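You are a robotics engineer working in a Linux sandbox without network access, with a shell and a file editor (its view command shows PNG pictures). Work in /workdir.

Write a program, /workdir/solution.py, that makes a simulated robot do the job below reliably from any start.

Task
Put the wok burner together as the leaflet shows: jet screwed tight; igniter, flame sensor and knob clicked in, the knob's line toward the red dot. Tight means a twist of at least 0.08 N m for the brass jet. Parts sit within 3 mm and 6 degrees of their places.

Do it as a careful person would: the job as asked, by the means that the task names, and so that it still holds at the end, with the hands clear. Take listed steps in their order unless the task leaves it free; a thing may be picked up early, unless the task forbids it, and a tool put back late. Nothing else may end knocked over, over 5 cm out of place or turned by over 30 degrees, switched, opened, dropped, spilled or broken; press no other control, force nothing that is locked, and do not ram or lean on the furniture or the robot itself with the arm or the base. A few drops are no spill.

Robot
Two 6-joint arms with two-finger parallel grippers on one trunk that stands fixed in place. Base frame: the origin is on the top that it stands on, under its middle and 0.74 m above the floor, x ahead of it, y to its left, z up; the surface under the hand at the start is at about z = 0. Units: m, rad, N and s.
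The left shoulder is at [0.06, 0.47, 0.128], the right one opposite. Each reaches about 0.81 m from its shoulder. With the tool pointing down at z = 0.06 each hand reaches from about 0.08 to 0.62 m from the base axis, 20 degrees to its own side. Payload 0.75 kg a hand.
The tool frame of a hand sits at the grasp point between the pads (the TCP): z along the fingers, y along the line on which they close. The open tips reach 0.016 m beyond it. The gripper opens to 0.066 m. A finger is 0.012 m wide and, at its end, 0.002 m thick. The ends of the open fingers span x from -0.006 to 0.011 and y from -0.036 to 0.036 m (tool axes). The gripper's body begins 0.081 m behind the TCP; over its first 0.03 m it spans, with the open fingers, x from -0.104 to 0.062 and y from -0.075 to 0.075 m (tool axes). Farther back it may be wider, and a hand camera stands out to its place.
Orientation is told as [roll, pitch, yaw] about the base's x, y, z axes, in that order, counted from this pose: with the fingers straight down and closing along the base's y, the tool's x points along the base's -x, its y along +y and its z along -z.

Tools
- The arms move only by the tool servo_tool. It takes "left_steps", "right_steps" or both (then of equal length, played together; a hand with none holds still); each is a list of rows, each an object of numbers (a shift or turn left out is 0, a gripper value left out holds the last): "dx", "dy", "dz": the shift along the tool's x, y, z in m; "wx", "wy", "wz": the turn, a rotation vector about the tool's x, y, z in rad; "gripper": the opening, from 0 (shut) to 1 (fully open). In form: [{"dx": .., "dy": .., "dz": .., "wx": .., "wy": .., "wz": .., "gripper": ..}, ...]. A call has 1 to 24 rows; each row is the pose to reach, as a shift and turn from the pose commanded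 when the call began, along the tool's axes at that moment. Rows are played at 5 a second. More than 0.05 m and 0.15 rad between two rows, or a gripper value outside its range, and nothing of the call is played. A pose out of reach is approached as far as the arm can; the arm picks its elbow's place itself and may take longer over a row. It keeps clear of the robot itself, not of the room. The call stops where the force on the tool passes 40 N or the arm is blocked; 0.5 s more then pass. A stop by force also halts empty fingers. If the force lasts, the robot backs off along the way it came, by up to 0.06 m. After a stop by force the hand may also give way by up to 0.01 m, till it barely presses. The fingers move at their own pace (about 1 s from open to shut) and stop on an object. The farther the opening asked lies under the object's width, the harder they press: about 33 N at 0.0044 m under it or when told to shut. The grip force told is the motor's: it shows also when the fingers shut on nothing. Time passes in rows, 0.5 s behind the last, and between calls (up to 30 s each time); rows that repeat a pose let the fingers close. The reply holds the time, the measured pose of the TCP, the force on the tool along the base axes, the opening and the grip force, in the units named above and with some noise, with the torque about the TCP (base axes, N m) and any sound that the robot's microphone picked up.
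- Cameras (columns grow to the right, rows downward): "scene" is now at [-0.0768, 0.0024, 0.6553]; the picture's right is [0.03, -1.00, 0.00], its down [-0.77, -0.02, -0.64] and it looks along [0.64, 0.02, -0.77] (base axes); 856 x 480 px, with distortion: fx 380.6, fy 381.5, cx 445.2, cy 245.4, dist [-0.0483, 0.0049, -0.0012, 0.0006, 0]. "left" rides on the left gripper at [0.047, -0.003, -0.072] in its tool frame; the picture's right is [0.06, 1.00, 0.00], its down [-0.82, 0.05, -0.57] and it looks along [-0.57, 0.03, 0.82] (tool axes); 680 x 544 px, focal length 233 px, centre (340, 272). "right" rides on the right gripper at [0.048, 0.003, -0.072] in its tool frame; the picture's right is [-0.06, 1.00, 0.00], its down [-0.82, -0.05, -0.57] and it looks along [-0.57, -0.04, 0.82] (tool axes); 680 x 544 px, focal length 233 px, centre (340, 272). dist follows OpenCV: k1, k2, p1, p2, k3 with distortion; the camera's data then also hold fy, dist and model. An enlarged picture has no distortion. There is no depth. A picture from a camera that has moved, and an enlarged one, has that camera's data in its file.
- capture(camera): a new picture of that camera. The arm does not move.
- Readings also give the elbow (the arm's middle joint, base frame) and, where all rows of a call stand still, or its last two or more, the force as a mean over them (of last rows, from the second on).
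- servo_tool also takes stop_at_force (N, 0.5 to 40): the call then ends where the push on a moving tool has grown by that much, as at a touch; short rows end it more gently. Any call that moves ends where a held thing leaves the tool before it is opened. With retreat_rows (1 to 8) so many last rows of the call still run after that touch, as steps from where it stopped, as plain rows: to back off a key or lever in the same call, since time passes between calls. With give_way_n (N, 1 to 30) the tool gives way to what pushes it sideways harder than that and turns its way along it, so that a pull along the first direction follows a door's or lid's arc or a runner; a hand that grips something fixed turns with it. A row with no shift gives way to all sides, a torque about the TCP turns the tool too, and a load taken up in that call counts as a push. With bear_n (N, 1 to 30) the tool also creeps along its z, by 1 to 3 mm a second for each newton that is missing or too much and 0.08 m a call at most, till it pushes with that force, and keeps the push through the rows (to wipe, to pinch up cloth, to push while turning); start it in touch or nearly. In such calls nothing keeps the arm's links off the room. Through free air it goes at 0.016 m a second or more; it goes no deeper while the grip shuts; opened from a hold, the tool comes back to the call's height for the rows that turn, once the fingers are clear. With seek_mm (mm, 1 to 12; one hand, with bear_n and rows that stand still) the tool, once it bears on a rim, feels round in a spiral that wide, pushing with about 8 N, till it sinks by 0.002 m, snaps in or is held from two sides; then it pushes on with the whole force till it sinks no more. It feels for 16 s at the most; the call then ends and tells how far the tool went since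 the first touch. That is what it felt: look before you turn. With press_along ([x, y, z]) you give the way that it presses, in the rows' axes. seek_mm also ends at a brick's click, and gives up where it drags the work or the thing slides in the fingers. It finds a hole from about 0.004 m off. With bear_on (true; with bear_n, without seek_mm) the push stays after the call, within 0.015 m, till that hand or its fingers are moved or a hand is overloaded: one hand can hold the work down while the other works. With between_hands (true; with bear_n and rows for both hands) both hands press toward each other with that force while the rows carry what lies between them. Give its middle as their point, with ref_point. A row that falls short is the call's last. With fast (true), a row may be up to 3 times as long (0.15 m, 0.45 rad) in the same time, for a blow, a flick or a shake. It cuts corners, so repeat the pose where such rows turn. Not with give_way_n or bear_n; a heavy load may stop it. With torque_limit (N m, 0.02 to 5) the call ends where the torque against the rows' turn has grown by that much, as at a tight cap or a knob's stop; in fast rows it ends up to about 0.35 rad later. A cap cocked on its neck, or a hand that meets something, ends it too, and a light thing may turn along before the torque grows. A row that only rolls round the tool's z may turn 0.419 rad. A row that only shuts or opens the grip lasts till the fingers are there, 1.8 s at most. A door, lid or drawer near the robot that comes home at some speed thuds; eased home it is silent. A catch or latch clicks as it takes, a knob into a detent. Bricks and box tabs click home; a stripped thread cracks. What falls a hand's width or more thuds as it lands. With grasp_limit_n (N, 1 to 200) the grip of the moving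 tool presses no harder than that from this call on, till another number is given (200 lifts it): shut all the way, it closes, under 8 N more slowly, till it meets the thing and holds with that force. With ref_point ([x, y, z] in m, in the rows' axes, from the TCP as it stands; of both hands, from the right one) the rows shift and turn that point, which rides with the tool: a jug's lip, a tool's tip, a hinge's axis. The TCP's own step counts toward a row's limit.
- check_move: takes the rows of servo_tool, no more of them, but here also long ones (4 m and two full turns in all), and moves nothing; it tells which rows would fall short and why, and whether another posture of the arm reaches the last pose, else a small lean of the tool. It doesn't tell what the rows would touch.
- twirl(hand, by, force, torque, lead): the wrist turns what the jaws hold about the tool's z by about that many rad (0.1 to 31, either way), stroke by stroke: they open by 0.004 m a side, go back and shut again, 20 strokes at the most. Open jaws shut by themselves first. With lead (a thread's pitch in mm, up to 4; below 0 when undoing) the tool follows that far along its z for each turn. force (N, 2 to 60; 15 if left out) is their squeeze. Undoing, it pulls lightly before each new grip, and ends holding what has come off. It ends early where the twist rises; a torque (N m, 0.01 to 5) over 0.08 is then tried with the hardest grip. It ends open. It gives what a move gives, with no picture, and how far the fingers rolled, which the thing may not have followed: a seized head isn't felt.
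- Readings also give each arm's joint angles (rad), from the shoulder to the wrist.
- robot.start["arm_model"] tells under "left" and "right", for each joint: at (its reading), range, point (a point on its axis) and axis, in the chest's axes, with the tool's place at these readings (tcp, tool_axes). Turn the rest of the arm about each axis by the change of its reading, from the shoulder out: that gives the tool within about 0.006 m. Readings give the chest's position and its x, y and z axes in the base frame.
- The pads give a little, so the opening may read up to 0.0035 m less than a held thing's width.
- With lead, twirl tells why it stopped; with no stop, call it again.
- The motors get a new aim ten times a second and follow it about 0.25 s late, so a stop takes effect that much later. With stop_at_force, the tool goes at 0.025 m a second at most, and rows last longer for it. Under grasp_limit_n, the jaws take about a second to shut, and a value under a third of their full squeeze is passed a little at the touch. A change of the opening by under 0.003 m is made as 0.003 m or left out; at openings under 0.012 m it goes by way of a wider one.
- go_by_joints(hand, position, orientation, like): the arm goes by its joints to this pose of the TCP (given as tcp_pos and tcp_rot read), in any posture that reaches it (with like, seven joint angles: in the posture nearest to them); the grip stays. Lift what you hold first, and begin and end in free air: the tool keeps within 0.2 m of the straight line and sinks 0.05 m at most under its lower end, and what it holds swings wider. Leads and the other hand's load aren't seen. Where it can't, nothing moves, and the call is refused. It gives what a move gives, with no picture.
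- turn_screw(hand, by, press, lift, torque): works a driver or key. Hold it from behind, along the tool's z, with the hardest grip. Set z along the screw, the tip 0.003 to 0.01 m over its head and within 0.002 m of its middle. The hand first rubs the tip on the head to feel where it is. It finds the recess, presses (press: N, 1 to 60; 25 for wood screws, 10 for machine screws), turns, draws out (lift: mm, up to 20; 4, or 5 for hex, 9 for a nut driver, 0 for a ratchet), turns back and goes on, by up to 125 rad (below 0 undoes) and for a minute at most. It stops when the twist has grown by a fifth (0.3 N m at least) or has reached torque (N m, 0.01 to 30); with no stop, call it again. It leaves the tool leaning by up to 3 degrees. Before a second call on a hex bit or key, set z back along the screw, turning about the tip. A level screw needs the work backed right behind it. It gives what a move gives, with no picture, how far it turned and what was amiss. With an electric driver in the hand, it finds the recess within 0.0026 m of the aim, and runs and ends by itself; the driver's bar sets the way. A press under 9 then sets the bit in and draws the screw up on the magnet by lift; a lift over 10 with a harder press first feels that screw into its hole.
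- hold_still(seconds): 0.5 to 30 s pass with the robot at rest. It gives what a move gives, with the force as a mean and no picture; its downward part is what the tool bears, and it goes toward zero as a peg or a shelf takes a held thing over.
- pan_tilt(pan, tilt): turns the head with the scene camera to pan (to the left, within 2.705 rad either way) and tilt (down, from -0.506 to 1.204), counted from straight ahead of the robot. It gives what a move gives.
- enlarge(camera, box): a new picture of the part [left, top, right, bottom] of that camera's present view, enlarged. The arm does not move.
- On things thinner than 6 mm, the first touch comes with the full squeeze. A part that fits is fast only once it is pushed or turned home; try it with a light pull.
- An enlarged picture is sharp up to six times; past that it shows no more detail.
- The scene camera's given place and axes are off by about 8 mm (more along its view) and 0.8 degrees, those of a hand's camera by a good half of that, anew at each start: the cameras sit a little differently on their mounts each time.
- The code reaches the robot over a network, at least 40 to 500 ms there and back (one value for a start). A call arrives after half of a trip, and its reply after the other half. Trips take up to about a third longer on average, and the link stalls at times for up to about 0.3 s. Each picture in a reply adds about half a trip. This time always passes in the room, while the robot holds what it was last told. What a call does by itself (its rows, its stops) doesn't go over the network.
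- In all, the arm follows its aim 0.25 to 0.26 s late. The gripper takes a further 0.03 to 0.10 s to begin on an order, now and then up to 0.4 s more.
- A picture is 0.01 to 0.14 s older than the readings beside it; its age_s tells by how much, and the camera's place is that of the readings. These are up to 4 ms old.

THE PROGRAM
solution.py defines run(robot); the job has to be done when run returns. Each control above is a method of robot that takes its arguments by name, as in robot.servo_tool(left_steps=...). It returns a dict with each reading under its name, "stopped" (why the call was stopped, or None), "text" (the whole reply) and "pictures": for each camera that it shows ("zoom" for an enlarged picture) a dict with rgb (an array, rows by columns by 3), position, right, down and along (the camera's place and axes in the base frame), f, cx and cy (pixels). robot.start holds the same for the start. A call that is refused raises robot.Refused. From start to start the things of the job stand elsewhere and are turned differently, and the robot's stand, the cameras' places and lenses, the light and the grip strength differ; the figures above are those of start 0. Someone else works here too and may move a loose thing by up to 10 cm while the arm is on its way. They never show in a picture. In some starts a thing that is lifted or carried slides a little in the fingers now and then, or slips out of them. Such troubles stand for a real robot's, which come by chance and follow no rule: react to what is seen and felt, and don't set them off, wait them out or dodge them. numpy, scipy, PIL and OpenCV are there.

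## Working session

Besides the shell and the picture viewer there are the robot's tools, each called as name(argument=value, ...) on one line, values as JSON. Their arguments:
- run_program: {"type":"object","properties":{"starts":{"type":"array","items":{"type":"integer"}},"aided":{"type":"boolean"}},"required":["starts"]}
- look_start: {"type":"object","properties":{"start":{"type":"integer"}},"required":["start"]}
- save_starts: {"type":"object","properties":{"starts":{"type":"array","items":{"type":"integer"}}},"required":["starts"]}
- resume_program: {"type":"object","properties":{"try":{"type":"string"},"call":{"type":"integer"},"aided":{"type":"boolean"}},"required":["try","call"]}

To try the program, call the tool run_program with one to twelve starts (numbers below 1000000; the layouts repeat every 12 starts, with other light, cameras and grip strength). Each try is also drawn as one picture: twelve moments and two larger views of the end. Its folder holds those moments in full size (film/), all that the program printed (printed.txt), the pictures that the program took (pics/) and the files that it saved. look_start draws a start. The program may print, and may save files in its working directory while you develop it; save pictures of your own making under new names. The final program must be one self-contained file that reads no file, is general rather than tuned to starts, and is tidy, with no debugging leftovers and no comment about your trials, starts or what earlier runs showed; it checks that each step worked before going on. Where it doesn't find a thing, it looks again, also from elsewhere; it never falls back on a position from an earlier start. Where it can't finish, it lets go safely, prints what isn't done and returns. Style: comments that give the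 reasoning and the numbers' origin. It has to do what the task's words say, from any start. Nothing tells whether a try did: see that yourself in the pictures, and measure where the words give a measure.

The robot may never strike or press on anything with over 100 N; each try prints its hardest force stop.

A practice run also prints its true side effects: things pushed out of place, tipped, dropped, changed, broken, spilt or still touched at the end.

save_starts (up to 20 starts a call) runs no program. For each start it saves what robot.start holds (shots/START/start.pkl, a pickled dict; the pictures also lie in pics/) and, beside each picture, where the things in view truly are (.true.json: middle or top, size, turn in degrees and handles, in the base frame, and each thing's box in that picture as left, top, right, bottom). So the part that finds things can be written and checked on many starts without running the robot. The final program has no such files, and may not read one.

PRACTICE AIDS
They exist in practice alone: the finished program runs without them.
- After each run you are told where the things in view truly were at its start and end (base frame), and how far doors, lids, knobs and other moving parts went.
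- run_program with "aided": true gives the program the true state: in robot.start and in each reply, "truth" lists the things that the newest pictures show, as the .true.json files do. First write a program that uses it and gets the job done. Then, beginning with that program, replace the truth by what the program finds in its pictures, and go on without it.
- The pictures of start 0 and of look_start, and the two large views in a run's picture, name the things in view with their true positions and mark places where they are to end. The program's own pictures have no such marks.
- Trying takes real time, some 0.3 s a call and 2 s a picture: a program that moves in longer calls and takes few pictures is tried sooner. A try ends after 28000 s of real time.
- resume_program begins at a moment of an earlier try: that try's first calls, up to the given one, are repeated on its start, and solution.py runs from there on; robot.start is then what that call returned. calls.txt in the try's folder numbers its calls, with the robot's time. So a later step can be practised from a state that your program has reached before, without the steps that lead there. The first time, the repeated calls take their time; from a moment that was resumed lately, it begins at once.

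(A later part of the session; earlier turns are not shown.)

```bash
cd /workdir && cat src/g_see.py src/b_vision.py
```

```text
# ----------------------------------------------------------------------------- looking

def matched(part, T, model):
    """Of the poses in which the part looks the same as in T, the one nearest to the model."""
    if part.folds:
        return max(alike(part, T), key=lambda other: (other * model)[:3, :3].sum())
    axis = -T[:3, 2] if part.reversible and T[:3, 2] @ model[:3, 2] < 0 else T[:3, 2]
    return part.about(carry(T, part.middle), turn_onto(model[:3, 2], axis) @ model[:3, :3])


def misfit(part, T, goal):
    """How far a part's middle is from where it would be at the goal, and by what angle."""
    twist = twist_of(matched(part, T, goal) @ inverse(goal), carry(goal, part.middle))
    return length(twist[:3]), length(twist[3:])


class Eyes:
    """All that is done with the three cameras."""

    def __init__(self, robot, arms):
        self.robot, self.arms, self.lens = robot, arms, Lens(robot, "scene")
        self.head, self.bench = None, None
        self.refuted = collections.defaultdict(list)    # where a close look found no such part

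    def head_view(self, points):
        return View(self.lens.shoot(self.head, points), self.head)

    def limbs(self):
        return [limb for arm in self.arms for limb in arm.limbs()]

    def overview(self):
        """Six enlarged pictures that cover the arms' reach. The burner as first seen in them,
        set level, defines the frame, and so tells the head's pose in it."""
        if self.bench is None:
            self.robot.pan_tilt(pan=0.0, tilt=0.95)
            self.head = camera_pose(self.lens.shoot(None))
        views = [self.head_view(list(itertools.product(xs, ys, (0, 0.04))))
                 for xs in ((0.08, 0.34), (0.3, 0.68))
                 for ys in ((-0.6, -0.16), (-0.2, 0.24), (0.2, 0.64))]
        if self.bench is None:
            seen = self.find_burner(views)
            self.bench = Bench(levelled(seen, seen[2, 3]), [arm.chain.shoulder for arm in self.arms])
            self.head = self.bench.burner @ inverse(seen) @ self.head
            for view in views:
                view.T = self.head
        elif not self.track_burner(views):
            self.bench.move_burner(self.find_burner(views))
            self.track_burner(views)
        return views

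    def find_burner(self, views):
        """Fits the burner's fittings around each round red patch, in any turn."""
        dots = []
        for view in views:
            red = likeness(tones(view.level(0)), *COLOURS["red"])
            blobs = cv2.GaussianBlur(red, (0, 0), 3) - 2 * cv2.GaussianBlur(red, (0, 0), 12)
            v, u = np.nonzero((blobs == ndimage.maximum_filter(blobs, 25)) & (blobs > 0.02))
            for merit, ray in zip(blobs[v, u], view.rays(np.c_[u, v])):
                # The robot stands on the table, so the steel top is about that much above zero.
                dots.append((merit, view.eye + ray * (-TABLE * MM - view.eye[2]) / ray[2]))
        dots = [dot for _, dot in sorted(dots, key=lambda entry: -entry[0])[:4]]
        for yaw, dot in itertools.product(sorted(range(-180, 180, 12), key=abs), dots):
            T = pose(dot, turn(yaw * DEG * Z)) @ place(-DOT_X, 0, 0)
            unsure = spread((3 * MM, 3 * MM, 15 * MM), 0, axes=turn_onto(Z, unit(dot - views[0].eye)))
            near = [view for view in views if view.shows(around(T[:3, 3], 0.07)).any()]
            fit = Fit(near, [Body(FITTINGS, T)], [], dot, unsure + spread(0, DEG, 5 * DEG), 3 * MM)
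            T = fit.M @ T
            fit = Fit(near, [Body(FITTINGS, T)], [], dot, spread(12 * MM, DEG), MM, search=False)
            if fit.support > SURE:
                return fit.M @ T
        raise Trouble("the burner is not to be seen")

    def survey(self, parts, views, closer):
        """Checks that these parts lie where they did, and seeks those that don't. Clear
        sightings are settled first, big parts before small ones, so that a faint one cannot
        take another part's place. Without a clear one, the last known place is the best guess."""
        bench, hiders = self.bench, self.limbs()
        before = {part: part.T for part in sorted(parts, key=lambda part: -part.radius)
                  if part.T is None or not self.lies_at(views, part, part.T, hiders)}
        for part in before:
            part.T = None
        for part in before:
            if part.name == "pan support":
                part.T = next((place.T for place in bench.free(part, SLOTS, RACKS[::-1])
                               if self.lies_at(views, part, place.T, hiders, unseen=False)), None)
            part.sure = part.T is not None
        chart = Chart(views, bench.tops) if before else None
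        for least in (CLEAR, FAINT):
            for part in before:
                if part.T is None:
                    seen = next((seen for seen in bench.search(chart, part, hiders, closer)
                                 if seen.merit > CLEAR or not self.is_refuted(part, seen.T)), None)
                    if seen and seen.merit > least:
                        part.T, part.sure = seen.T, seen.merit > CLEAR
            for part, T in before.items():
                part.T = T if part.T is None else part.T

    def refute(self, part):
        if part.T is not None:
            self.refuted[part].append(part.centre)
        part.T = None

    def is_refuted(self, part, T):
        return any(length(carry(T, part.middle) - spot) < 15 * MM for spot in self.refuted[part])

    def lies_at(self, views, part, T, hiders, unseen=True):
        """Whether the views show the part in that pose; unseen where they can't tell."""
        centre, blockers = carry(T, part.middle), self.bench.solids(part) + hiders
        views = [view for view in views if view.shows(centre)]
        fit = Fit(views, [part.at(T)], blockers, centre, spread(3 * MM, 3 * DEG))
        if fit.count < 25:
            return unseen
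        return credible(fit.support, views, part.at(fit.M @ T), blockers)

    def find_fingers(self, arm, views):
        """The camera sits some mm off its given place; the open fingers in its pictures
        tell where."""
        views = [copy.copy(view) for view in views]
        for grain, search in ((2.5 * MM, True), (0.7 * MM, False)):
            for view in views:
                view.T = arm.eye
            ends, roots = (Body(finger_pair(sections, OPEN / MM), np.eye(4), MM)
                           for sections in (FINGER_END, FINGER_ROOT))
            fit = Fit(views, [ends], [roots], arm.eye[:3, 3], spread(5 * MM, 0.5 * DEG), grain, search)
            if fit.support < SURE:
                raise Trouble(f"the {arm.name} camera does not show its fingers")
            arm.eye = inverse(fit.M) @ arm.eye

    def fit_landmarks(self, views, pivot, doubt):
        """Fits the burner's fittings together with the parts that are seated on it."""
        bench = self.bench
        marks = [bench.fittings] + [part for part in bench.parts if part.seat is not None]
        blockers = self.limbs() + [thing for thing in bench.things() if thing not in marks]
        grain = float(np.clip(length(doubt[:3]) / 2, MM, 4 * MM))
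        return Fit(views, marks, blockers, pivot, doubt, grain)

    def track_burner(self, views):
        """Follows the burner, which creeps by a mm or two under the work; tells if it could."""
        burner = self.bench.burner
        fit = self.fit_landmarks(views, burner[:3, 3],
                                 spread((1.5 * MM, 1.5 * MM, 0.01 * MM), 0.002 * DEG, 0.5 * DEG))
        seen = fit.support > 0.45 and fit.count > 60
        if seen:
            self.bench.move_burner(fit.M @ burner)
        return seen

    def find_hand(self, arm, views):
        """Corrects the arm's model by the landmarks as its camera sees them."""
        here = arm.pose
        fit = self.fit_landmarks(views, here[:3, 3], arm.doubt())
        if fit.support < 0.4:
            return False
        arm.seen_at(inverse(fit.M) @ here, fit.cover)
        for view in views:
            view.T = arm.pose @ arm.eye
        return True

    def inspect(self, arm, part, shift):
        """A close look at a lying part, which is thought to be within about shift of part.T."""
        bench = self.bench
        view = arm.view(around(part.centre, part.radius + 3 * shift + 4 * MM))
        blockers = bench.solids(part) + [arm.fingers()]
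        tilt, starts = max(shift / part.radius, 2 * DEG), [part.T]
        if part.rests.max() > 0 and not part.reversible and not part.folds:
            starts.append(part.about(part.centre, part.T[:3, :3] @ DOWN))
        seen = max((Sighting([view], part, T, blockers, shift, tilt) for T in starts),
                   key=lambda sighting: sighting.merit)
        if seen.support < SURE:
            other = bench.recognise(view, part, part.centre, blockers)
            seen = other if other and other.merit > seen.merit + 0.05 else seen
        if not credible(seen.support, [view], part.at(seen.T), blockers):
            self.refute(part)
            raise Trouble(f"the {part.name} is not where it was seen")
        # Where it seems to hover or be sunk, either the arm is lower or higher than thought,
        # or the distance is off, which rests on a size known to about 0.1 mm.
        held = inverse(arm.pose) @ matched(part, seen.T, part.T)
        T = bench.grounded(part, seen.T, view.eye)
        if T is not None and abs(T[2, 3] - seen.T[2, 3]) < 12 * MM:
            vague = 0.1 * MM * length(part.centre - view.eye) / part.skin[:, 0].max() + 0.3 * MM
            arm.seen_at(shifted(arm.pose, (T - seen.T)[2, 3] * Z),
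                        np.diag([1, 1, vague / 3, 1, 1, 1]) ** 2)
            T = bench.grounded(part, arm.pose @ held, (arm.pose @ arm.eye)[:3, 3])
        part.T, part.sure = arm.pose @ held, True
        if T is not None and length((T - part.T)[:3, 3]) < 6 * MM:
            part.T = T

    def side_views(self, point):
        """The burner around a point, from the parked hands, which look at it from the sides."""
        views = []
        for arm in self.arms:
            if arm.parked:
                view = arm.view(around(0.7 * point + 0.3 * self.bench.burner[:3, 3], 0.1))
                fit = self.fit_landmarks([view], point, spread(6 * MM, 0.7 * DEG))
                view.T = inverse(fit.M) @ view.T
                views += [view] * (fit.support > 0.45 and fit.count > 100)
        return views

    def measure(self, arm, part, shift, tilt):
        """Finds the hand over the burner, and then a held or placed part with all three
        cameras: each view gives the distance that the others lack."""
        held = arm.part is part
        if held:
            part.T = arm.pose @ inverse(arm.grip.G)
        wide, close = arm.view(), arm.view(around(part.centre, part.radius + 15 * MM))
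        views = [close, self.head_view(around(part.centre, part.radius + 25 * MM))]
        if not any([self.track_burner(views[1:]), self.find_hand(arm, [wide, close])]):
            self.overview()
            raise Trouble("the burner is not where it was seen")
        if held:
            part.T = arm.pose @ inverse(arm.grip.G)
        views += self.side_views(part.centre)
        blockers = self.bench.solids(part) + self.limbs()
        seen = Sighting(views, part, part.T, blockers, shift, tilt)
        if seen.support < SURE:
            wider = Sighting(views, part, part.T, blockers, 3 * shift, 3 * tilt)
            seen = wider if wider.support > seen.support + 0.05 else seen
        if seen.support < FAINT:
            raise Trouble(f"the {part.name} is not to be seen at the {arm.name} hand")
        part.T = seen.T
        if held:
            arm.grip = arm.grip._replace(G=inverse(part.T) @ arm.pose)
# ----------------------------------------------------------------------------- pictures

DIRECTIONS = 8      # edge directions that are told apart in the coarse search
EDGE = 0.045        # slope of the log colour per pixel at which an edge counts half


def camera_pose(picture):
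    axes = np.c_[picture["right"], picture["down"], picture["along"]]
    return pose(picture["position"], Rotation.from_matrix(axes).as_matrix())


class View:
    """A picture without distortion and the best known pose T of its camera."""

    def __init__(self, picture, T):
        self.rgb, self.f, self.T = np.asarray(picture["rgb"]), picture["f"], T
        # The cameras count from the corner of the first pixel, arrays from its middle.
        self.centre = np.array([picture["cx"], picture["cy"]]) - 0.5
        self.size = np.array(self.rgb.shape[1::-1])
        # In logarithms an edge is as strong in the shade as in the light; the added
        # constant keeps the grain of black areas down.
        self.levels = [np.log(cv2.GaussianBlur(self.rgb.astype(np.float32), (0, 0), 0.8) + 30)]
        self.responses = {}

    @property
    def eye(self):
        return self.T[:3, 3]

    def level(self, k):
        """The picture halved k times."""
        while len(self.levels) <= k:
            self.levels.append(cv2.pyrDown(self.levels[-1]))
        return self.levels[k]

    def project(self, points):
        local = carry(inverse(self.T), points)
        depth = np.maximum(local[..., 2], 1e-4)
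        return self.f * local[..., :2] / depth[..., None] + self.centre, depth

    def rays(self, pixels):
        flat = (np.atleast_2d(pixels) - self.centre) / self.f
        return unit(np.c_[flat, np.ones(len(flat))]) @ self.T[:3, :3].T

    def shows(self, points, margin=3):
        pixels, depth = self.project(points)
        return (depth > 0.02) & ((pixels > margin) & (pixels < self.size - 1 - margin)).all(-1)

    def response(self, k):
        """For each direction a map from 0 to 1: is there an edge with that normal close by?"""
        if k not in self.responses:
            gx, gy = (cv2.Sobel(self.level(k), -1, *d, scale=1 / 8) for d in ((1, 0), (0, 1)))
            xx, yy, xy = (gx * gx).sum(2), (gy * gy).sum(2), (gx * gy).sum(2)
            maps = []
            for angle in np.arange(DIRECTIONS) * 2 * np.pi / DIRECTIONS:
                match = (float(np.cos(angle)) * (xx - yy) + float(np.sin(angle)) * 2 * xy)
                match = (match / (xx + yy + EDGE ** 2)).clip(0) ** 2
                match[[0, -1]], match[:, [0, -1]] = 0, 0
                maps.append(match)
            self.responses[k] = np.array(maps)
        return self.responses[k]


class Lens:
    """Takes whole or enlarged pictures with one camera."""

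    def __init__(self, robot, name):
        self.robot, self.name = robot, name
        self.frame = View(robot.start["pictures"][name], None)

    def shoot(self, T, points=None):
        """With points: enlarged till they just fit, as seen from camera pose T, by six at most."""
        if points is None:
            return self.robot.capture(camera=self.name)["pictures"][self.name]
        self.frame.T, size = T, self.frame.size
        pixels = self.frame.project(points)[0].clip(0, size)
        half = size * np.clip((np.ptp(pixels, axis=0) / size).max(), 1 / 6, 1) / 2
        middle = ((pixels.min(0) + pixels.max(0)) / 2).clip(half, size - half)
        area = np.r_[middle - half, middle + half].round().astype(int).tolist()
        return self.robot.enlarge(camera=self.name, box=area)["pictures"]["zoom"]


class Trace:
    """The edges of some bodies as one view should show them, and how they move in it
    when the bodies move by a twist about the pivot."""

    def __init__(self, view, bodies, blockers, pivot):
        self.view = view
        parts = [body.edges(view.eye) for body in bodies]
        points, tangents, outward = (np.vstack(column) for column in zip(*parts))
        keep = np.flatnonzero(view.shows(points))
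        for body in list(bodies) + list(blockers):
            rays = unit(view.eye - points[keep])
            # Started a little off the surface, or an edge would hide itself.
            starts = points[keep] + 0.3 * MM * rays + 0.05 * MM * outward[keep]
            # The last 35 mm before a hand's camera are its own housing.
            free = np.linalg.norm(view.eye - starts, axis=1) - 35 * MM
            keep = keep[body.cut(starts, rays) > free]
        self.points, self.tangents, self.outward = points[keep], tangents[keep], outward[keep]
        # An outline nearly always shows; whether a crease does is up to the light.
        self.weights = np.where(self.outward.any(1), 1, 0.35)
        self.place(np.eye(4), pivot)

    def place(self, M, pivot):
        view, points = self.view, carry(M, self.points)
        self.pixels, depth = view.project(points)
        self.scale = view.f / depth
        right, down, along = view.T[:3, :3].T
        flat = (self.pixels - view.centre) / view.f
        by_shift = (np.array([right, down]) - flat[..., None] * along) * self.scale[:, None, None]
        by_turn = np.cross((points - carry(M, pivot))[:, None], by_shift)
        self.rates = np.concatenate([by_shift, by_turn], axis=2)
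        tangents = np.einsum("nij,nj->ni", by_shift, self.tangents @ M[:3, :3].T)
        self.normals = unit(tangents[:, ::-1] * [1, -1])

    def scores(self, twists, grain, most=250):
        """For each twist the share of edge points that land within about grain (m) of an
        edge of their own direction."""
        some = np.linspace(0, len(self.points) - 1, min(most, len(self.points))).astype(int)
        k = int(np.clip(np.round(np.log2(np.median(self.scale) * grain / 1.5)), 0, 4))
        maps = self.view.response(k)
        normals = self.normals[some]
        direction = np.round(np.arctan2(normals[:, 1], normals[:, 0]) / np.pi * DIRECTIONS)
        pixels = self.pixels[some, :, None] + self.rates[some] @ twists.T
        u, v = (pixels / 2 ** k + 0.5).astype(np.int32).transpose(1, 0, 2)
        found = maps[direction.astype(int)[:, None] % DIRECTIONS,
                     v.clip(0, maps.shape[1] - 1), u.clip(0, maps.shape[2] - 1)]
        return self.weights[some] @ found / self.weights[some].sum()

    def measure(self, reach):
        """Looks along each point's normal for the likeliest edge within about reach (m).
        Gives its offset and the reach in pixels, and its strength from 0 to 1."""
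        reach = np.maximum(self.scale * reach, 1.0)
        k = int(np.clip(np.log2(np.median(reach) / 2.5), 0, 3))
        steps = np.arange(-12, 13)
        sideways = self.normals[:, ::-1] * [1, -1]
        strips = []
        for side in (-1.5, 0, 1.5):
            at = ((self.pixels / 2 ** k + side * sideways)[:, None]
                  + steps[:, None] * self.normals[:, None]).astype(np.float32)
            strips.append(cv2.remap(self.view.level(k), at[..., 0], at[..., 1],
                                    cv2.INTER_LINEAR, borderMode=cv2.BORDER_REPLICATE))
        mean = sum(strips) / 3
        across = np.linalg.norm(mean[:, 3:-1] - mean[:, 1:-3], axis=2) / 2
        lengthwise = np.linalg.norm(strips[2] - strips[0], axis=2)[:, 2:-2] / 3
        # The place is taken from the plain values: logarithms would push it to the dark side.
        slope = np.linalg.norm(np.exp(mean[:, 2:]) - np.exp(mean[:, :-2]), axis=2)
        before, here, after = slope[:, :-2], slope[:, 1:-1], slope[:, 2:]
        peak = (here >= before) & (here > after)
        between = 0.5 * (after - before) / np.maximum(2 * here - before - after, 1e-9) * peak
        offsets = (steps[2:-2] + between) * 2 ** k
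        strength = peak * across ** 2 / (across ** 2 + 4 * lengthwise ** 2 + EDGE ** 2)
        best = (strength * np.exp(-0.5 * (offsets / reach[:, None]) ** 2)).argmax(1)
        rows = np.arange(len(best))
        return offsets[rows, best], reach, strength[rows, best]


def spread(shift, tilt, spin=None, axes=np.eye(3)):
    """How unsure a pose is: a matrix that makes twists of unit normal noise."""
    tilt = np.broadcast_to(tilt, 2)
    S = np.zeros((6, 6))
    S[:3, :3] = axes * np.broadcast_to(shift, 3)
    S[3:, 3:] = axes * np.r_[tilt, tilt[0] if spin is None else spin]
    return S


class Fit:
    """Moves some bodies as one until their edges lie on those in the views.

    M is that motion, support the share of the visible edges that were found, and
    cover the covariance of the twist that is left about the pivot."""

    def __init__(self, views, bodies, blockers, pivot, unsure, grain=2 * MM, search=True):
        self.pivot, self.unsure = pivot, unsure
        self.M, self.support, self.count = np.eye(4), 0.0, 0
        self.cover = unsure @ unsure.T
        traces = self.trace(views, bodies, blockers)
        if not traces:
            return
        starts = self.search(traces, grain) if search else [np.eye(4)]
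        tried = [self.refine(traces, M, grain * np.array([1, 0.7, 0.5, 0.3])) for M in starts]
        self.M = max(tried, key=lambda result: result[1])[0]
        self.traces = self.trace(views, bodies, blockers)
        if self.traces:
            reaches = np.geomspace(max(grain / 2, 0.4 * MM), 0.25 * MM, 6)
            self.M, self.support, self.cover = self.refine(self.traces, self.M, reaches)
            self.count = sum(len(trace.points) for trace in self.traces)

    def trace(self, views, bodies, blockers):
        """The edges that show after the motion so far, carried back to before it."""
        moved, back = [body.at(self.M @ body.T) for body in bodies], inverse(self.M)
        traces = [Trace(view, moved, blockers, self.pivot) for view in views]
        for trace in traces:
            trace.points = carry(back, trace.points)
            trace.tangents = trace.tangents @ self.M[:3, :3]
        return [trace for trace in traces if len(trace.points) >= 8]

    def search(self, traces, grain, count=2500, rounds=4, kept=4):
        """Tries random twists, breeds the best, and gives a few that differ."""
        random = np.random.default_rng(0)
        shares = np.sqrt([len(trace.points) for trace in traces])
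        swarm = random.normal(size=(count, 6))
        for k in range(rounds):
            twists = swarm @ self.unsure.T
            coarse = grain * (2 if k < 2 else 1)
            merit = shares @ [trace.scores(twists, coarse) for trace in traces] / shares.sum()
            order = np.argsort(0.002 * (swarm ** 2).sum(1) - merit)
            parents = swarm[order[:40]]
            swarm = np.repeat(parents, count // 80, axis=0)
            swarm = np.r_[parents, swarm + 0.4 * 0.55 ** k * random.normal(size=swarm.shape)]
        moves = np.vstack([trace.rates / trace.scale[:, None, None] for trace in traces])[::5]
        chosen = [np.zeros(6)]
        for twist in twists[order[:150]]:
            if len(chosen) < kept and all(
                    np.sqrt(((moves @ (twist - other)) ** 2).sum(1).mean()) > grain / 2
                    for other in chosen):
                chosen.append(twist)
        return [motion(twist, self.pivot) for twist in chosen]

    def refine(self, traces, M, reaches):
        """Least squares on the distances to the nearest edges, with a shrinking reach."""
        prior = np.linalg.inv(self.unsure @ self.unsure.T)
        for reach in reaches:
            H, g, found = prior.copy(), -prior @ twist_of(M, self.pivot), []
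            for trace in traces:
                trace.place(M, self.pivot)
                offset, pixels, strength = trace.measure(reach)
                found.append(strength * np.exp(-0.5 * (offset / pixels) ** 2))
                J = np.einsum("ni,nij->nj", trace.normals, trace.rates)
                weighted = J.T * (found[-1] * strength / pixels ** 2)
                H, g = H + weighted @ J, g + weighted @ offset
            M = motion(np.linalg.solve(H, g), carry(M, self.pivot)) @ M
        weights = np.concatenate([trace.weights for trace in traces])
        return M, float(np.average(np.concatenate(found), weights=weights)), np.linalg.inv(H)
```

```bash
cd /workdir && cat tools/hooks.py tools/dev.py tools/sol_dev.py tools/replay.py tools/plans.py tools/ed.py tools/l.sh tools/sum.sh tools/last.sh tools/log.sh; ls; nproc; free -g
```

```text
# dev only: logs what the job sees and does
import time, traceback
from devlog import Logged
cv2.setNumThreads(1)
class Stop(BaseException): pass
D=type('D',(),{})(); D.out=None; D.job=None; D.rec=None; D.t0=time.time(); D.fits=[]; D.maxtrouble=99; D.troubles=0
def say(*a):
    print('%4d %5.0f'%(D.robot.n,D.robot.t),*a,file=D.out,flush=True)
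def truth_of(part):
    ts=[t for t in (D.robot.truth or []) if kind_of(t['name'])==kind_of(part.name)]
    return min(ts,key=lambda t:length(t['centre']-part.centre)) if ts and part.T is not None else None
def vs_truth(part):
    t=truth_of(part)
    if not t or D.base is None: return ''
    e=(part.centre-D.job.eyes.bench.stands.T[:3,3])-(t['centre']-D.base)
    return 'ERR %s tilt %.0f/%d'%((e/MM).round(1),angle_between(part.T[:3,2],Z)/DEG,t['tilt'])
def badly(part):
    t=truth_of(part)
    return t and D.base is not None and length((part.centre-D.job.eyes.bench.stands.T[:3,3])-(t['centre']-D.base))>7*MM or t and abs(angle_between(part.T[:3,2],Z)/DEG-t['tilt'])>12 and not part.reversible
def snapshot(job):
    b=job.eyes.bench
    return dict(burner=b.burner,board=b.stands.T,parts=[(p.T,p.seat and p.seat.local) for p in b.parts],head=job.eyes.head,base=D.base,
      arms=[dict({k:copy.deepcopy(v) for k,v in a.__dict__.items() if k in('q','gap','tips','aim','ways','mount','eye','parked')},errors=(a.errors.mean.copy(),a.errors.cover.copy()),lag=(a.lag.weights.mean.copy(),a.lag.weights.cover.copy()),part=a.part and b.parts.index(a.part),grip=a.grip and tuple(a.grip)) for a in job.arms])
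def restore(job,s):
    e=job.eyes; b=job.bench=e.bench=Bench(s['board'],[a.chain.shoulder for a in job.arms]); b.move_burner(s['burner']); e.head=s['head']; D.base=s['base']
    for p,(T,seat) in zip(b.parts,s['parts']): p.T,p.seat=T,None if seat is None else Place(b.fittings,seat)
    for a,d in zip(job.arms,s['arms']):
        d=copy.deepcopy(d); d.pop('command',0); a.errors.mean,a.errors.cover=d.pop('errors'); a.lag.weights.mean,a.lag.weights.cover=d.pop('lag')
        k,g=d.pop('part'),d.pop('grip'); a.part=None if k is None else b.parts[k]; a.grip=g and Grip(*g); a.__dict__.update(d)
    job.planner=Planner(b,job.arms,e.head[:3,3])
def hook(cls,name,after,snap=False):
    f=getattr(cls,name)
    def g(self,*a,**k):
        n0=len(D.fits); t0=time.process_time(); D.n0=n=D.robot.n; before=snap and snapshot(D.job); r=None; err=''
        try: r=f(self,*a,**k); return r
        except Trouble as e: err=' !!'+str(e); raise
        finally:
            try:
                msg=after(self,r,*a)
                if msg is not None: say(name,msg,' '.join('%.2f/%d'%x for x in D.fits[n0:][-6:]),'(%.1fs)'%(time.process_time()-t0),err)
                if snap and D.rec:
                    P=D.job.bench.parts
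                    pickle.dump((n,D.robot.n,name,[('arm',x.name) if isinstance(x,Arm) else ('part',P.index(x)) if isinstance(x,Part) else None if isinstance(x,(Leg,list,Place)) else x for x in a],before,snapshot(D.job)),D.rec); D.rec.flush()
            except Exception as e: say(name,'hook failed',repr(e),err)
    setattr(cls,name,g)
_fi=Fit.__init__
def _fit(self,*a,**k): _fi(self,*a,**k); D.fits.append((self.support,self.count))
Fit.__init__=_fit
def rel(T): return (carry(inverse(D.job.eyes.bench.burner),T[:3,3])/MM).round(1)
def legtext(P,leg,part,*a):
    if leg is None: return part.name
    tot,n,st=P.debug; out=''
    for k,(node,h,Tp,g,c) in enumerate(st):
        H=Tp@g.G
        if k%2==0: out+=' | %s th%.0f'%(h[0].upper(),np.arctan2(-g.G[2,0],-g.G[2,2])/DEG)
        out+=' %s[lean%.0f c%.1f]'%('' if node<2 or k%2==0 else rel(Tp).round(),np.sign(-H[2,0])*np.arccos(np.clip(-H[2,2],-1,1))/DEG,c-HANDLING)
    return '%s n%d tot %.1f room %s%s'%(part.name,n,tot,((np.array(leg.grip.gaps)-leg.grip.width)/MM).round(),out)
_sa=Arm.seen_at
def _seen(self,T,cover):
    p=self.pose; _sa(self,T,cover); say('   seen_at',self.name,tw(twist_between(p,T)).round(1),'left',tw(twist_between(self.pose,T)).round(1))
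Arm.seen_at=_seen
def extra(arm):
    t=[l for l in arm.reply['text'].split('\n') if l.strip() and not l.startswith(('t:','left','right','chest','head pan','stops so far'))]
    return 'F%s gap %.1f %s'%(arm.reply[arm.name+'_ft_force'],arm.gap/MM,' '.join(t))
def parttext(e,r,arm,part,*a):
    if part.T is None: return part.name+' none'
    return '%s %s at %s tilt %.1f yaw %.1f %s'%(arm.name,part.name,rel(part.T),angle_between(part.T[:3,2],Z)/DEG,wrap(bearing(part.T[:3,0])-bearing(e.bench.burner[:3,0]))/DEG,vs_truth(part))+(' inhand %s'%tw(twist_between(inverse(D.leg.grip.G),inverse(arm.grip.G))).round(1) if arm.part and D.leg else '')
def _leg(P,leg,*a): D.leg=leg; return legtext(P,leg,*a)
D.leg=None
hook(Planner,'leg',_leg)
hook(Eyes,'find_burner',lambda e,r,*a:str(r[:3,3]))
hook(Eyes,'find_fingers',lambda e,r,arm,*a:str(tw(twist_between(inverse(arm.tips)@arm.mount,arm.eye))))
hook(Eyes,'track_burner',lambda e,r,*a:str(tw(twist_between(e.bench.stands.T,e.bench.burner)).round(1)))
hook(Eyes,'side_views',lambda e,r,*a:str(len(r)))
hook(Job,'put',lambda e,r,*a:'')
hook(Eyes,'find_hand',lambda e,r,*a:str(r))
hook(Eyes,'survey',lambda e,r,*a:'; '.join('%s%s %s'%(p.name,'' if p.sure else '?','NONE' if p.T is None else vs_truth(p)) for p in e.bench.parts if p.seat is None and (p.T is None or badly(p) or not p.sure)))
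hook(Eyes,'inspect',parttext,True); hook(Eyes,'measure',parttext,True)
for _n in('move','feel','approach'): hook(Arm,_n,lambda a,r,T,*x:'%s miss %s %s'%(a.name,tw(twist_between(T,a.pose)).round(1),extra(a)))
hook(Arm,'jaws',lambda a,r,*x:extra(a)); hook(Arm,'push',lambda a,r,f:'%.0f %s %s'%(length(f),rel(a.pose),extra(a)) if f.any() else None)
hook(Job,'travel',lambda j,r,a,T,*x:'%s miss %s'%(a.name,tw(twist_between(T,a.pose)).round(1)))
hook(Arm,'roll',lambda a,r,*x:'%s q6 %.2f tq %s gf %s %s %s'%(r,a.q[5],a.reply[a.name+'_torque'],a.reply[a.name+'_gripper_force'],rel(pose(a.roll_axis())),extra(a)))
hook(Job,'take',lambda j,r,p,*x:p.name,True)
hook(Job,'install',lambda j,r,p,*x:'======== %s %s wall %.0f'%(p.name,'DONE' if p.seat is not None else 'FAILED',time.time()-D.t0),True)
_rec=Job.recover
def _recover(self,*a):
    D.troubles+=1; say('RECOVER',traceback.format_exc(limit=0).strip())
    if D.troubles>D.maxtrouble: raise Stop()
    _rec(self,*a)
Job.recover=_recover
def records(d):
    out=[]
    with open(d+'/rec.pkl','rb') as f:
        while True:
            try: out.append(pickle.load(f))
            except Exception: return out
def devjob(robot,resume=None):
    D.robot=robot=Logged(robot); D.out=open('out.txt','w'); D.rec=open('rec.pkl','wb'); D.t0=time.time()
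    if resume:
        d='/workdir/runs/'+resume[0]; robot.start=dict(load(d)[0][3],pictures={c:pic(d+'/pics/000_%s.png'%c) for c in('scene','left','right')})
    B=[t for t in robot.start.get('truth',[]) if 'base' in t['name']]
    D.base=np.array(B[0]['centre'])+.0125*heading((B[0]['yaw']+90)*DEG)+[0,0,.013] if B else None
    D.job=job=Job(robot)
    if resume: restore(job,[r for r in records(d) if r[0]==resume[1]][-1][4])
    return job
import sys, json, glob, os, pickle
os.environ.setdefault("OPENBLAS_NUM_THREADS","1")
sys.path.insert(0,'/workdir/tools')
for _f in sorted(glob.glob('/workdir/src/[a-y]_*.py')):
    exec(compile(open(_f).read(),_f,'exec'))
from PIL import Image
from devlog import load
np.set_printoptions(precision=2,suppress=True,linewidth=160)
R0=np.diag([-1.,1,-1])
def pic(path):
    d=json.load(open(path[:-4]+'.json')); d['rgb']=np.array(Image.open(path).convert('RGB')); return d
def rawview(path):
    p=pic(path); v=View(p,camera_pose(p)); v.T0=v.T.copy(); v.name=path; return v
def draw(view,bodies,blockers=(),img=None,color=(0,255,0),sc=1):
    if img is None: img=cv2.resize(view.rgb,None,fx=sc,fy=sc,interpolation=cv2.INTER_CUBIC)
    t=Trace(view,bodies,blockers,np.zeros(3))
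    for u,v in (t.pixels+.5)*sc-.5:
        cv2.circle(img,(int(round(u*8)),int(round(v*8))),7,color,-1,cv2.LINE_AA,3)
    return img
def mont(ims,cols,out='/tmp/a.png',sc=1,labels=None):
    ims=[cv2.resize(i,None,fx=sc,fy=sc,interpolation=cv2.INTER_AREA) for i in ims]
    h=max(i.shape[0] for i in ims); w=max(i.shape[1] for i in ims)
    W=np.zeros((h*((len(ims)+cols-1)//cols),w*cols,3),np.uint8)
    for k,i in enumerate(ims):
        if labels: cv2.putText(i,str(labels[k]),(3,13),0,0.45,(255,255,0),1,cv2.LINE_AA)
        W[k//cols*h:k//cols*h+i.shape[0],k%cols*w:k%cols*w+i.shape[1]]=i
    Image.fromarray(W).save(out)
def tcp(r,h): return pose(r[h+'_tcp_pos'],Rotation.from_euler('xyz',r[h+'_tcp_rot']).as_matrix()@R0)
def onplane(v,px,z):
    r=v.rays(np.array(px,float)); return v.eye+r*((z-v.eye[2])/r[:,2])[:,None]
def tw(t): return np.r_[t[:3]/MM,t[3:]/DEG]
def kind_of(n):
    for k in('cover','support','base','tube','head','ring','crown','disc','bezel','jet','igniter','sensor','knob'):
        if k in n: return k
def crop(views,c,bodies,blockers=(),r=.035,n=230,color=(0,255,0)):
    v=min(views,key=lambda v:abs(v.project(c)[0]/v.size-.5).max()); px,dep=v.project(c); s=n/(2*r*v.f/dep)
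    A=np.array([[s,0,n/2-s*px[0]],[0,s,n/2-s*px[1]]]); im=cv2.warpAffine(v.rgb,A,(n,n),flags=cv2.INTER_CUBIC)
    if bodies:
        for u,w in Trace(v,bodies,blockers,c).pixels@A[:,:2].T+A[:,2]:
            if abs(u)<1e4 and abs(w)<1e4: cv2.circle(im,(int(u*8),int(w*8)),5,color,-1,cv2.LINE_AA,3)
    return im
exec(open('/workdir/tools/dev.py').read()); exec(open('/workdir/tools/hooks.py').read())
def run(robot):
    job=devjob(robot); D.maxtrouble=4
    try: job.work()
    except (Stop,Lost) as e: say('END',e)
# dev only: replays a logged inspect / measure offline
exec(open('/workdir/tools/dev.py').read()); exec(open('/workdir/tools/hooks.py').read())
_cache={}
def runlog(run):
    if run not in _cache:
        d='/workdir/runs/'+run; L=load(d); files=sorted(glob.glob(d+'/pics/*.png'),key=lambda f:int(os.path.basename(f).split('_')[0]))
        groups=[list(g) for _,g in itertools.groupby(files,key=lambda f:os.path.basename(f).split('_')[0])]
        withp=[e[0] for e in L if e[3].get('pictures')]
        _cache[run]=L,dict(zip(withp,groups)),records(d)
    return _cache[run]
class Replay:
    Refused=RuntimeError
    def __init__(s,run,n,first=None):
        s.L,s.files,_=runlog(run); s.n=n; s.t=0; L0,f0,_=runlog(first or run)
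        s.start=dict(L0[0][3],pictures={f.split('_')[-1][:-4]:pic(f) for f in f0[0]}); s.truth=s.start.get('truth')
    def reply(s,n):
        r=s.L[n][3]
        if r.get('truth'): s.truth=r['truth']
        return dict(r,pictures={f.split('_')[-1][:-4]:pic(f) for f in s.files.get(n,[])})
    def __getattr__(s,name):
        def f(**kw):
            s.n+=1; assert s.L[s.n][1]==name,(s.n,s.L[s.n][1],name); return s.reply(s.n)
        return f
VIEWS=[]
_vi=View.__init__
def _view(self,*a): _vi(self,*a); VIEWS.append(self)
View.__init__=_view
def setup(run,end,kinds=('inspect','measure'),first=None):
    """job in the state before the record that ends at call `end`"""
    rec=[r for r in runlog(run)[2] if r[1]==end and r[2] in kinds][0]
    D.robot=Replay(run,rec[0],first); D.out=sys.stdout; D.rec=None; D.job=job=Job(D.robot); restore(job,rec[4]); VIEWS.clear()
    args=[[a for a in job.arms if a.name==x[1]][0] if isinstance(x,tuple) and x[0]=='arm' else job.bench.parts[x[1]] if isinstance(x,tuple) and x[0]=='part' else x for x in rec[3]]
    return job,rec,args
def redo(run,end,first=None):
    job,rec,args=setup(run,end,first=first)
    try: getattr(job.eyes,rec[2])(*args)
    except Trouble as e: print('TROUBLE',e)
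    return job,args[0],args[1],list(VIEWS)
def show(run,ends,sc=.7,first=None,out='/tmp/a.png',cols=3):
    ims=[]
    for end in ends:
        job,arm,part,views=redo(run,end,first)
        for v in views:
            im=draw(v,[job.bench.fittings],job.bench.things()[1:]+job.eyes.limbs(),color=(255,0,255))
            draw(v,[Body(fingers(arm.gap)[:2],arm.pose)],job.bench.things(),im,(0,200,255))
            if part.T is not None: draw(v,[part],job.bench.solids(part)+job.eyes.limbs(),im)
            ims.append(im)
    mont(ims,cols,out,sc)
if __name__=='__main__' and len(sys.argv)>2: show(sys.argv[1],[int(x) for x in sys.argv[2:]])
# dev: plans for all layouts from logged overviews
__name__='x'; exec(open('/workdir/tools/replay.py').read())
def layout(k):
    f='/tmp/layout%d.pkl'%k
    run=[os.path.basename(d) for d in sorted(glob.glob('/workdir/runs/*_start*')) if int(d.split('start')[-1])%12==k and os.path.exists(d+'/rec.pkl') and records(d) and records(d)[0][0]<80 and records(d)[0][0]>20][-1]
    rec=records('/workdir/runs/'+run)[0]
    job,_,_=setup(run,rec[1],(rec[2],)); return job
if len(sys.argv)>1:
  for k in map(int,sys.argv[1].split(',')):
    job=layout(k); print('LAYOUT',k); D.out=open('/dev/null','w')
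    for p in job.bench.parts:
        seat=job.bench.free(p,p.seats)[0]
        if len(sys.argv)<3 or any(w in p.name for w in sys.argv[2:]):
            t=time.time()
            try: leg=job.planner.leg(p,seat,[]); print('  ',legtext(job.planner,leg,p),'%.1fs'%(time.time()-t))
            except Trouble as e: print('  ',e)
        p.T=seat.T; p.seat=seat
def sub(f,a,b,n=1):
    f=f if '/' in f or '.' in f else __import__('glob').glob('/workdir/src/%s_*.py'%f)[0]
    s=open(f).read(); assert a in s,(f,a); open(f,'w').write(s.replace(a,b) if n==0 else s.replace(a,b,n))
def between(f,a,b,new):
    f=f if '/' in f or '.' in f else __import__('glob').glob('/workdir/src/%s_*.py'%f)[0]
    s=open(f).read(); i=s.index(a); j=s.index(b,i) if b else len(s); open(f,'w').write(s[:i]+new+s[j:])
#!/bin/bash
# l.sh RUN from to : compact log
awk -v a=${2:-0} -v b=${3:-99999} '$1>=a && $1<=b' /workdir/runs/$1/out.txt | grep -v "seen_at\|find_hand\|track_burner\|side_views\| put  \|take " | sed 's/([0-9.]*s)//; s/  */ /g; s/\[ /[/g; s/ \]/]/g; s/pan support/PS/; s/<run_path>.//; s/\( [01]\.[0-9]*\/[0-9]*\)*\( [01]\.[0-9]*\/[0-9]*\)/\2/' | cut -c1-${W:-170}
#!/bin/bash
for d in ${@:-$(/workdir/tools/last.sh)}; do echo "$(basename $d): done $(grep -c DONE $d/out.txt), calls/t $(tail -1 $d/out.txt | cut -c1-10) $(grep '====' $d/out.txt | tail -1 | sed 's/.*======== //' | cut -c1-36)"; grep -h "RECOVER\| put .*!!\|survey [a-z]" $d/out.txt | sed 's/<run_path>.//; s/ [01]\.[0-9]*\/[0-9]*//g; s/; the commanded pose.*//' | cut -c1-${W:-170}; done
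#!/bin/bash
# prints the folders of the latest run
n=$(ls /workdir/runs | sort | tail -1 | cut -d_ -f1); ls -d /workdir/runs/${n}_*
#!/bin/bash
# log.sh [folder]: the log without the calibration lines
d=${1:-$(/workdir/tools/last.sh | head -1)}; cut -c1-${W:-200} $d/out.txt | grep -v "seen_at\|find_hand\|track_burner\|side_views"
bak
pics
runs
shots
solution.py
src
start0
tools
2
               total        used        free      shared  buff/cache   available
Mem:               3           0           3           0           0           3
Swap:              0           0           0
```

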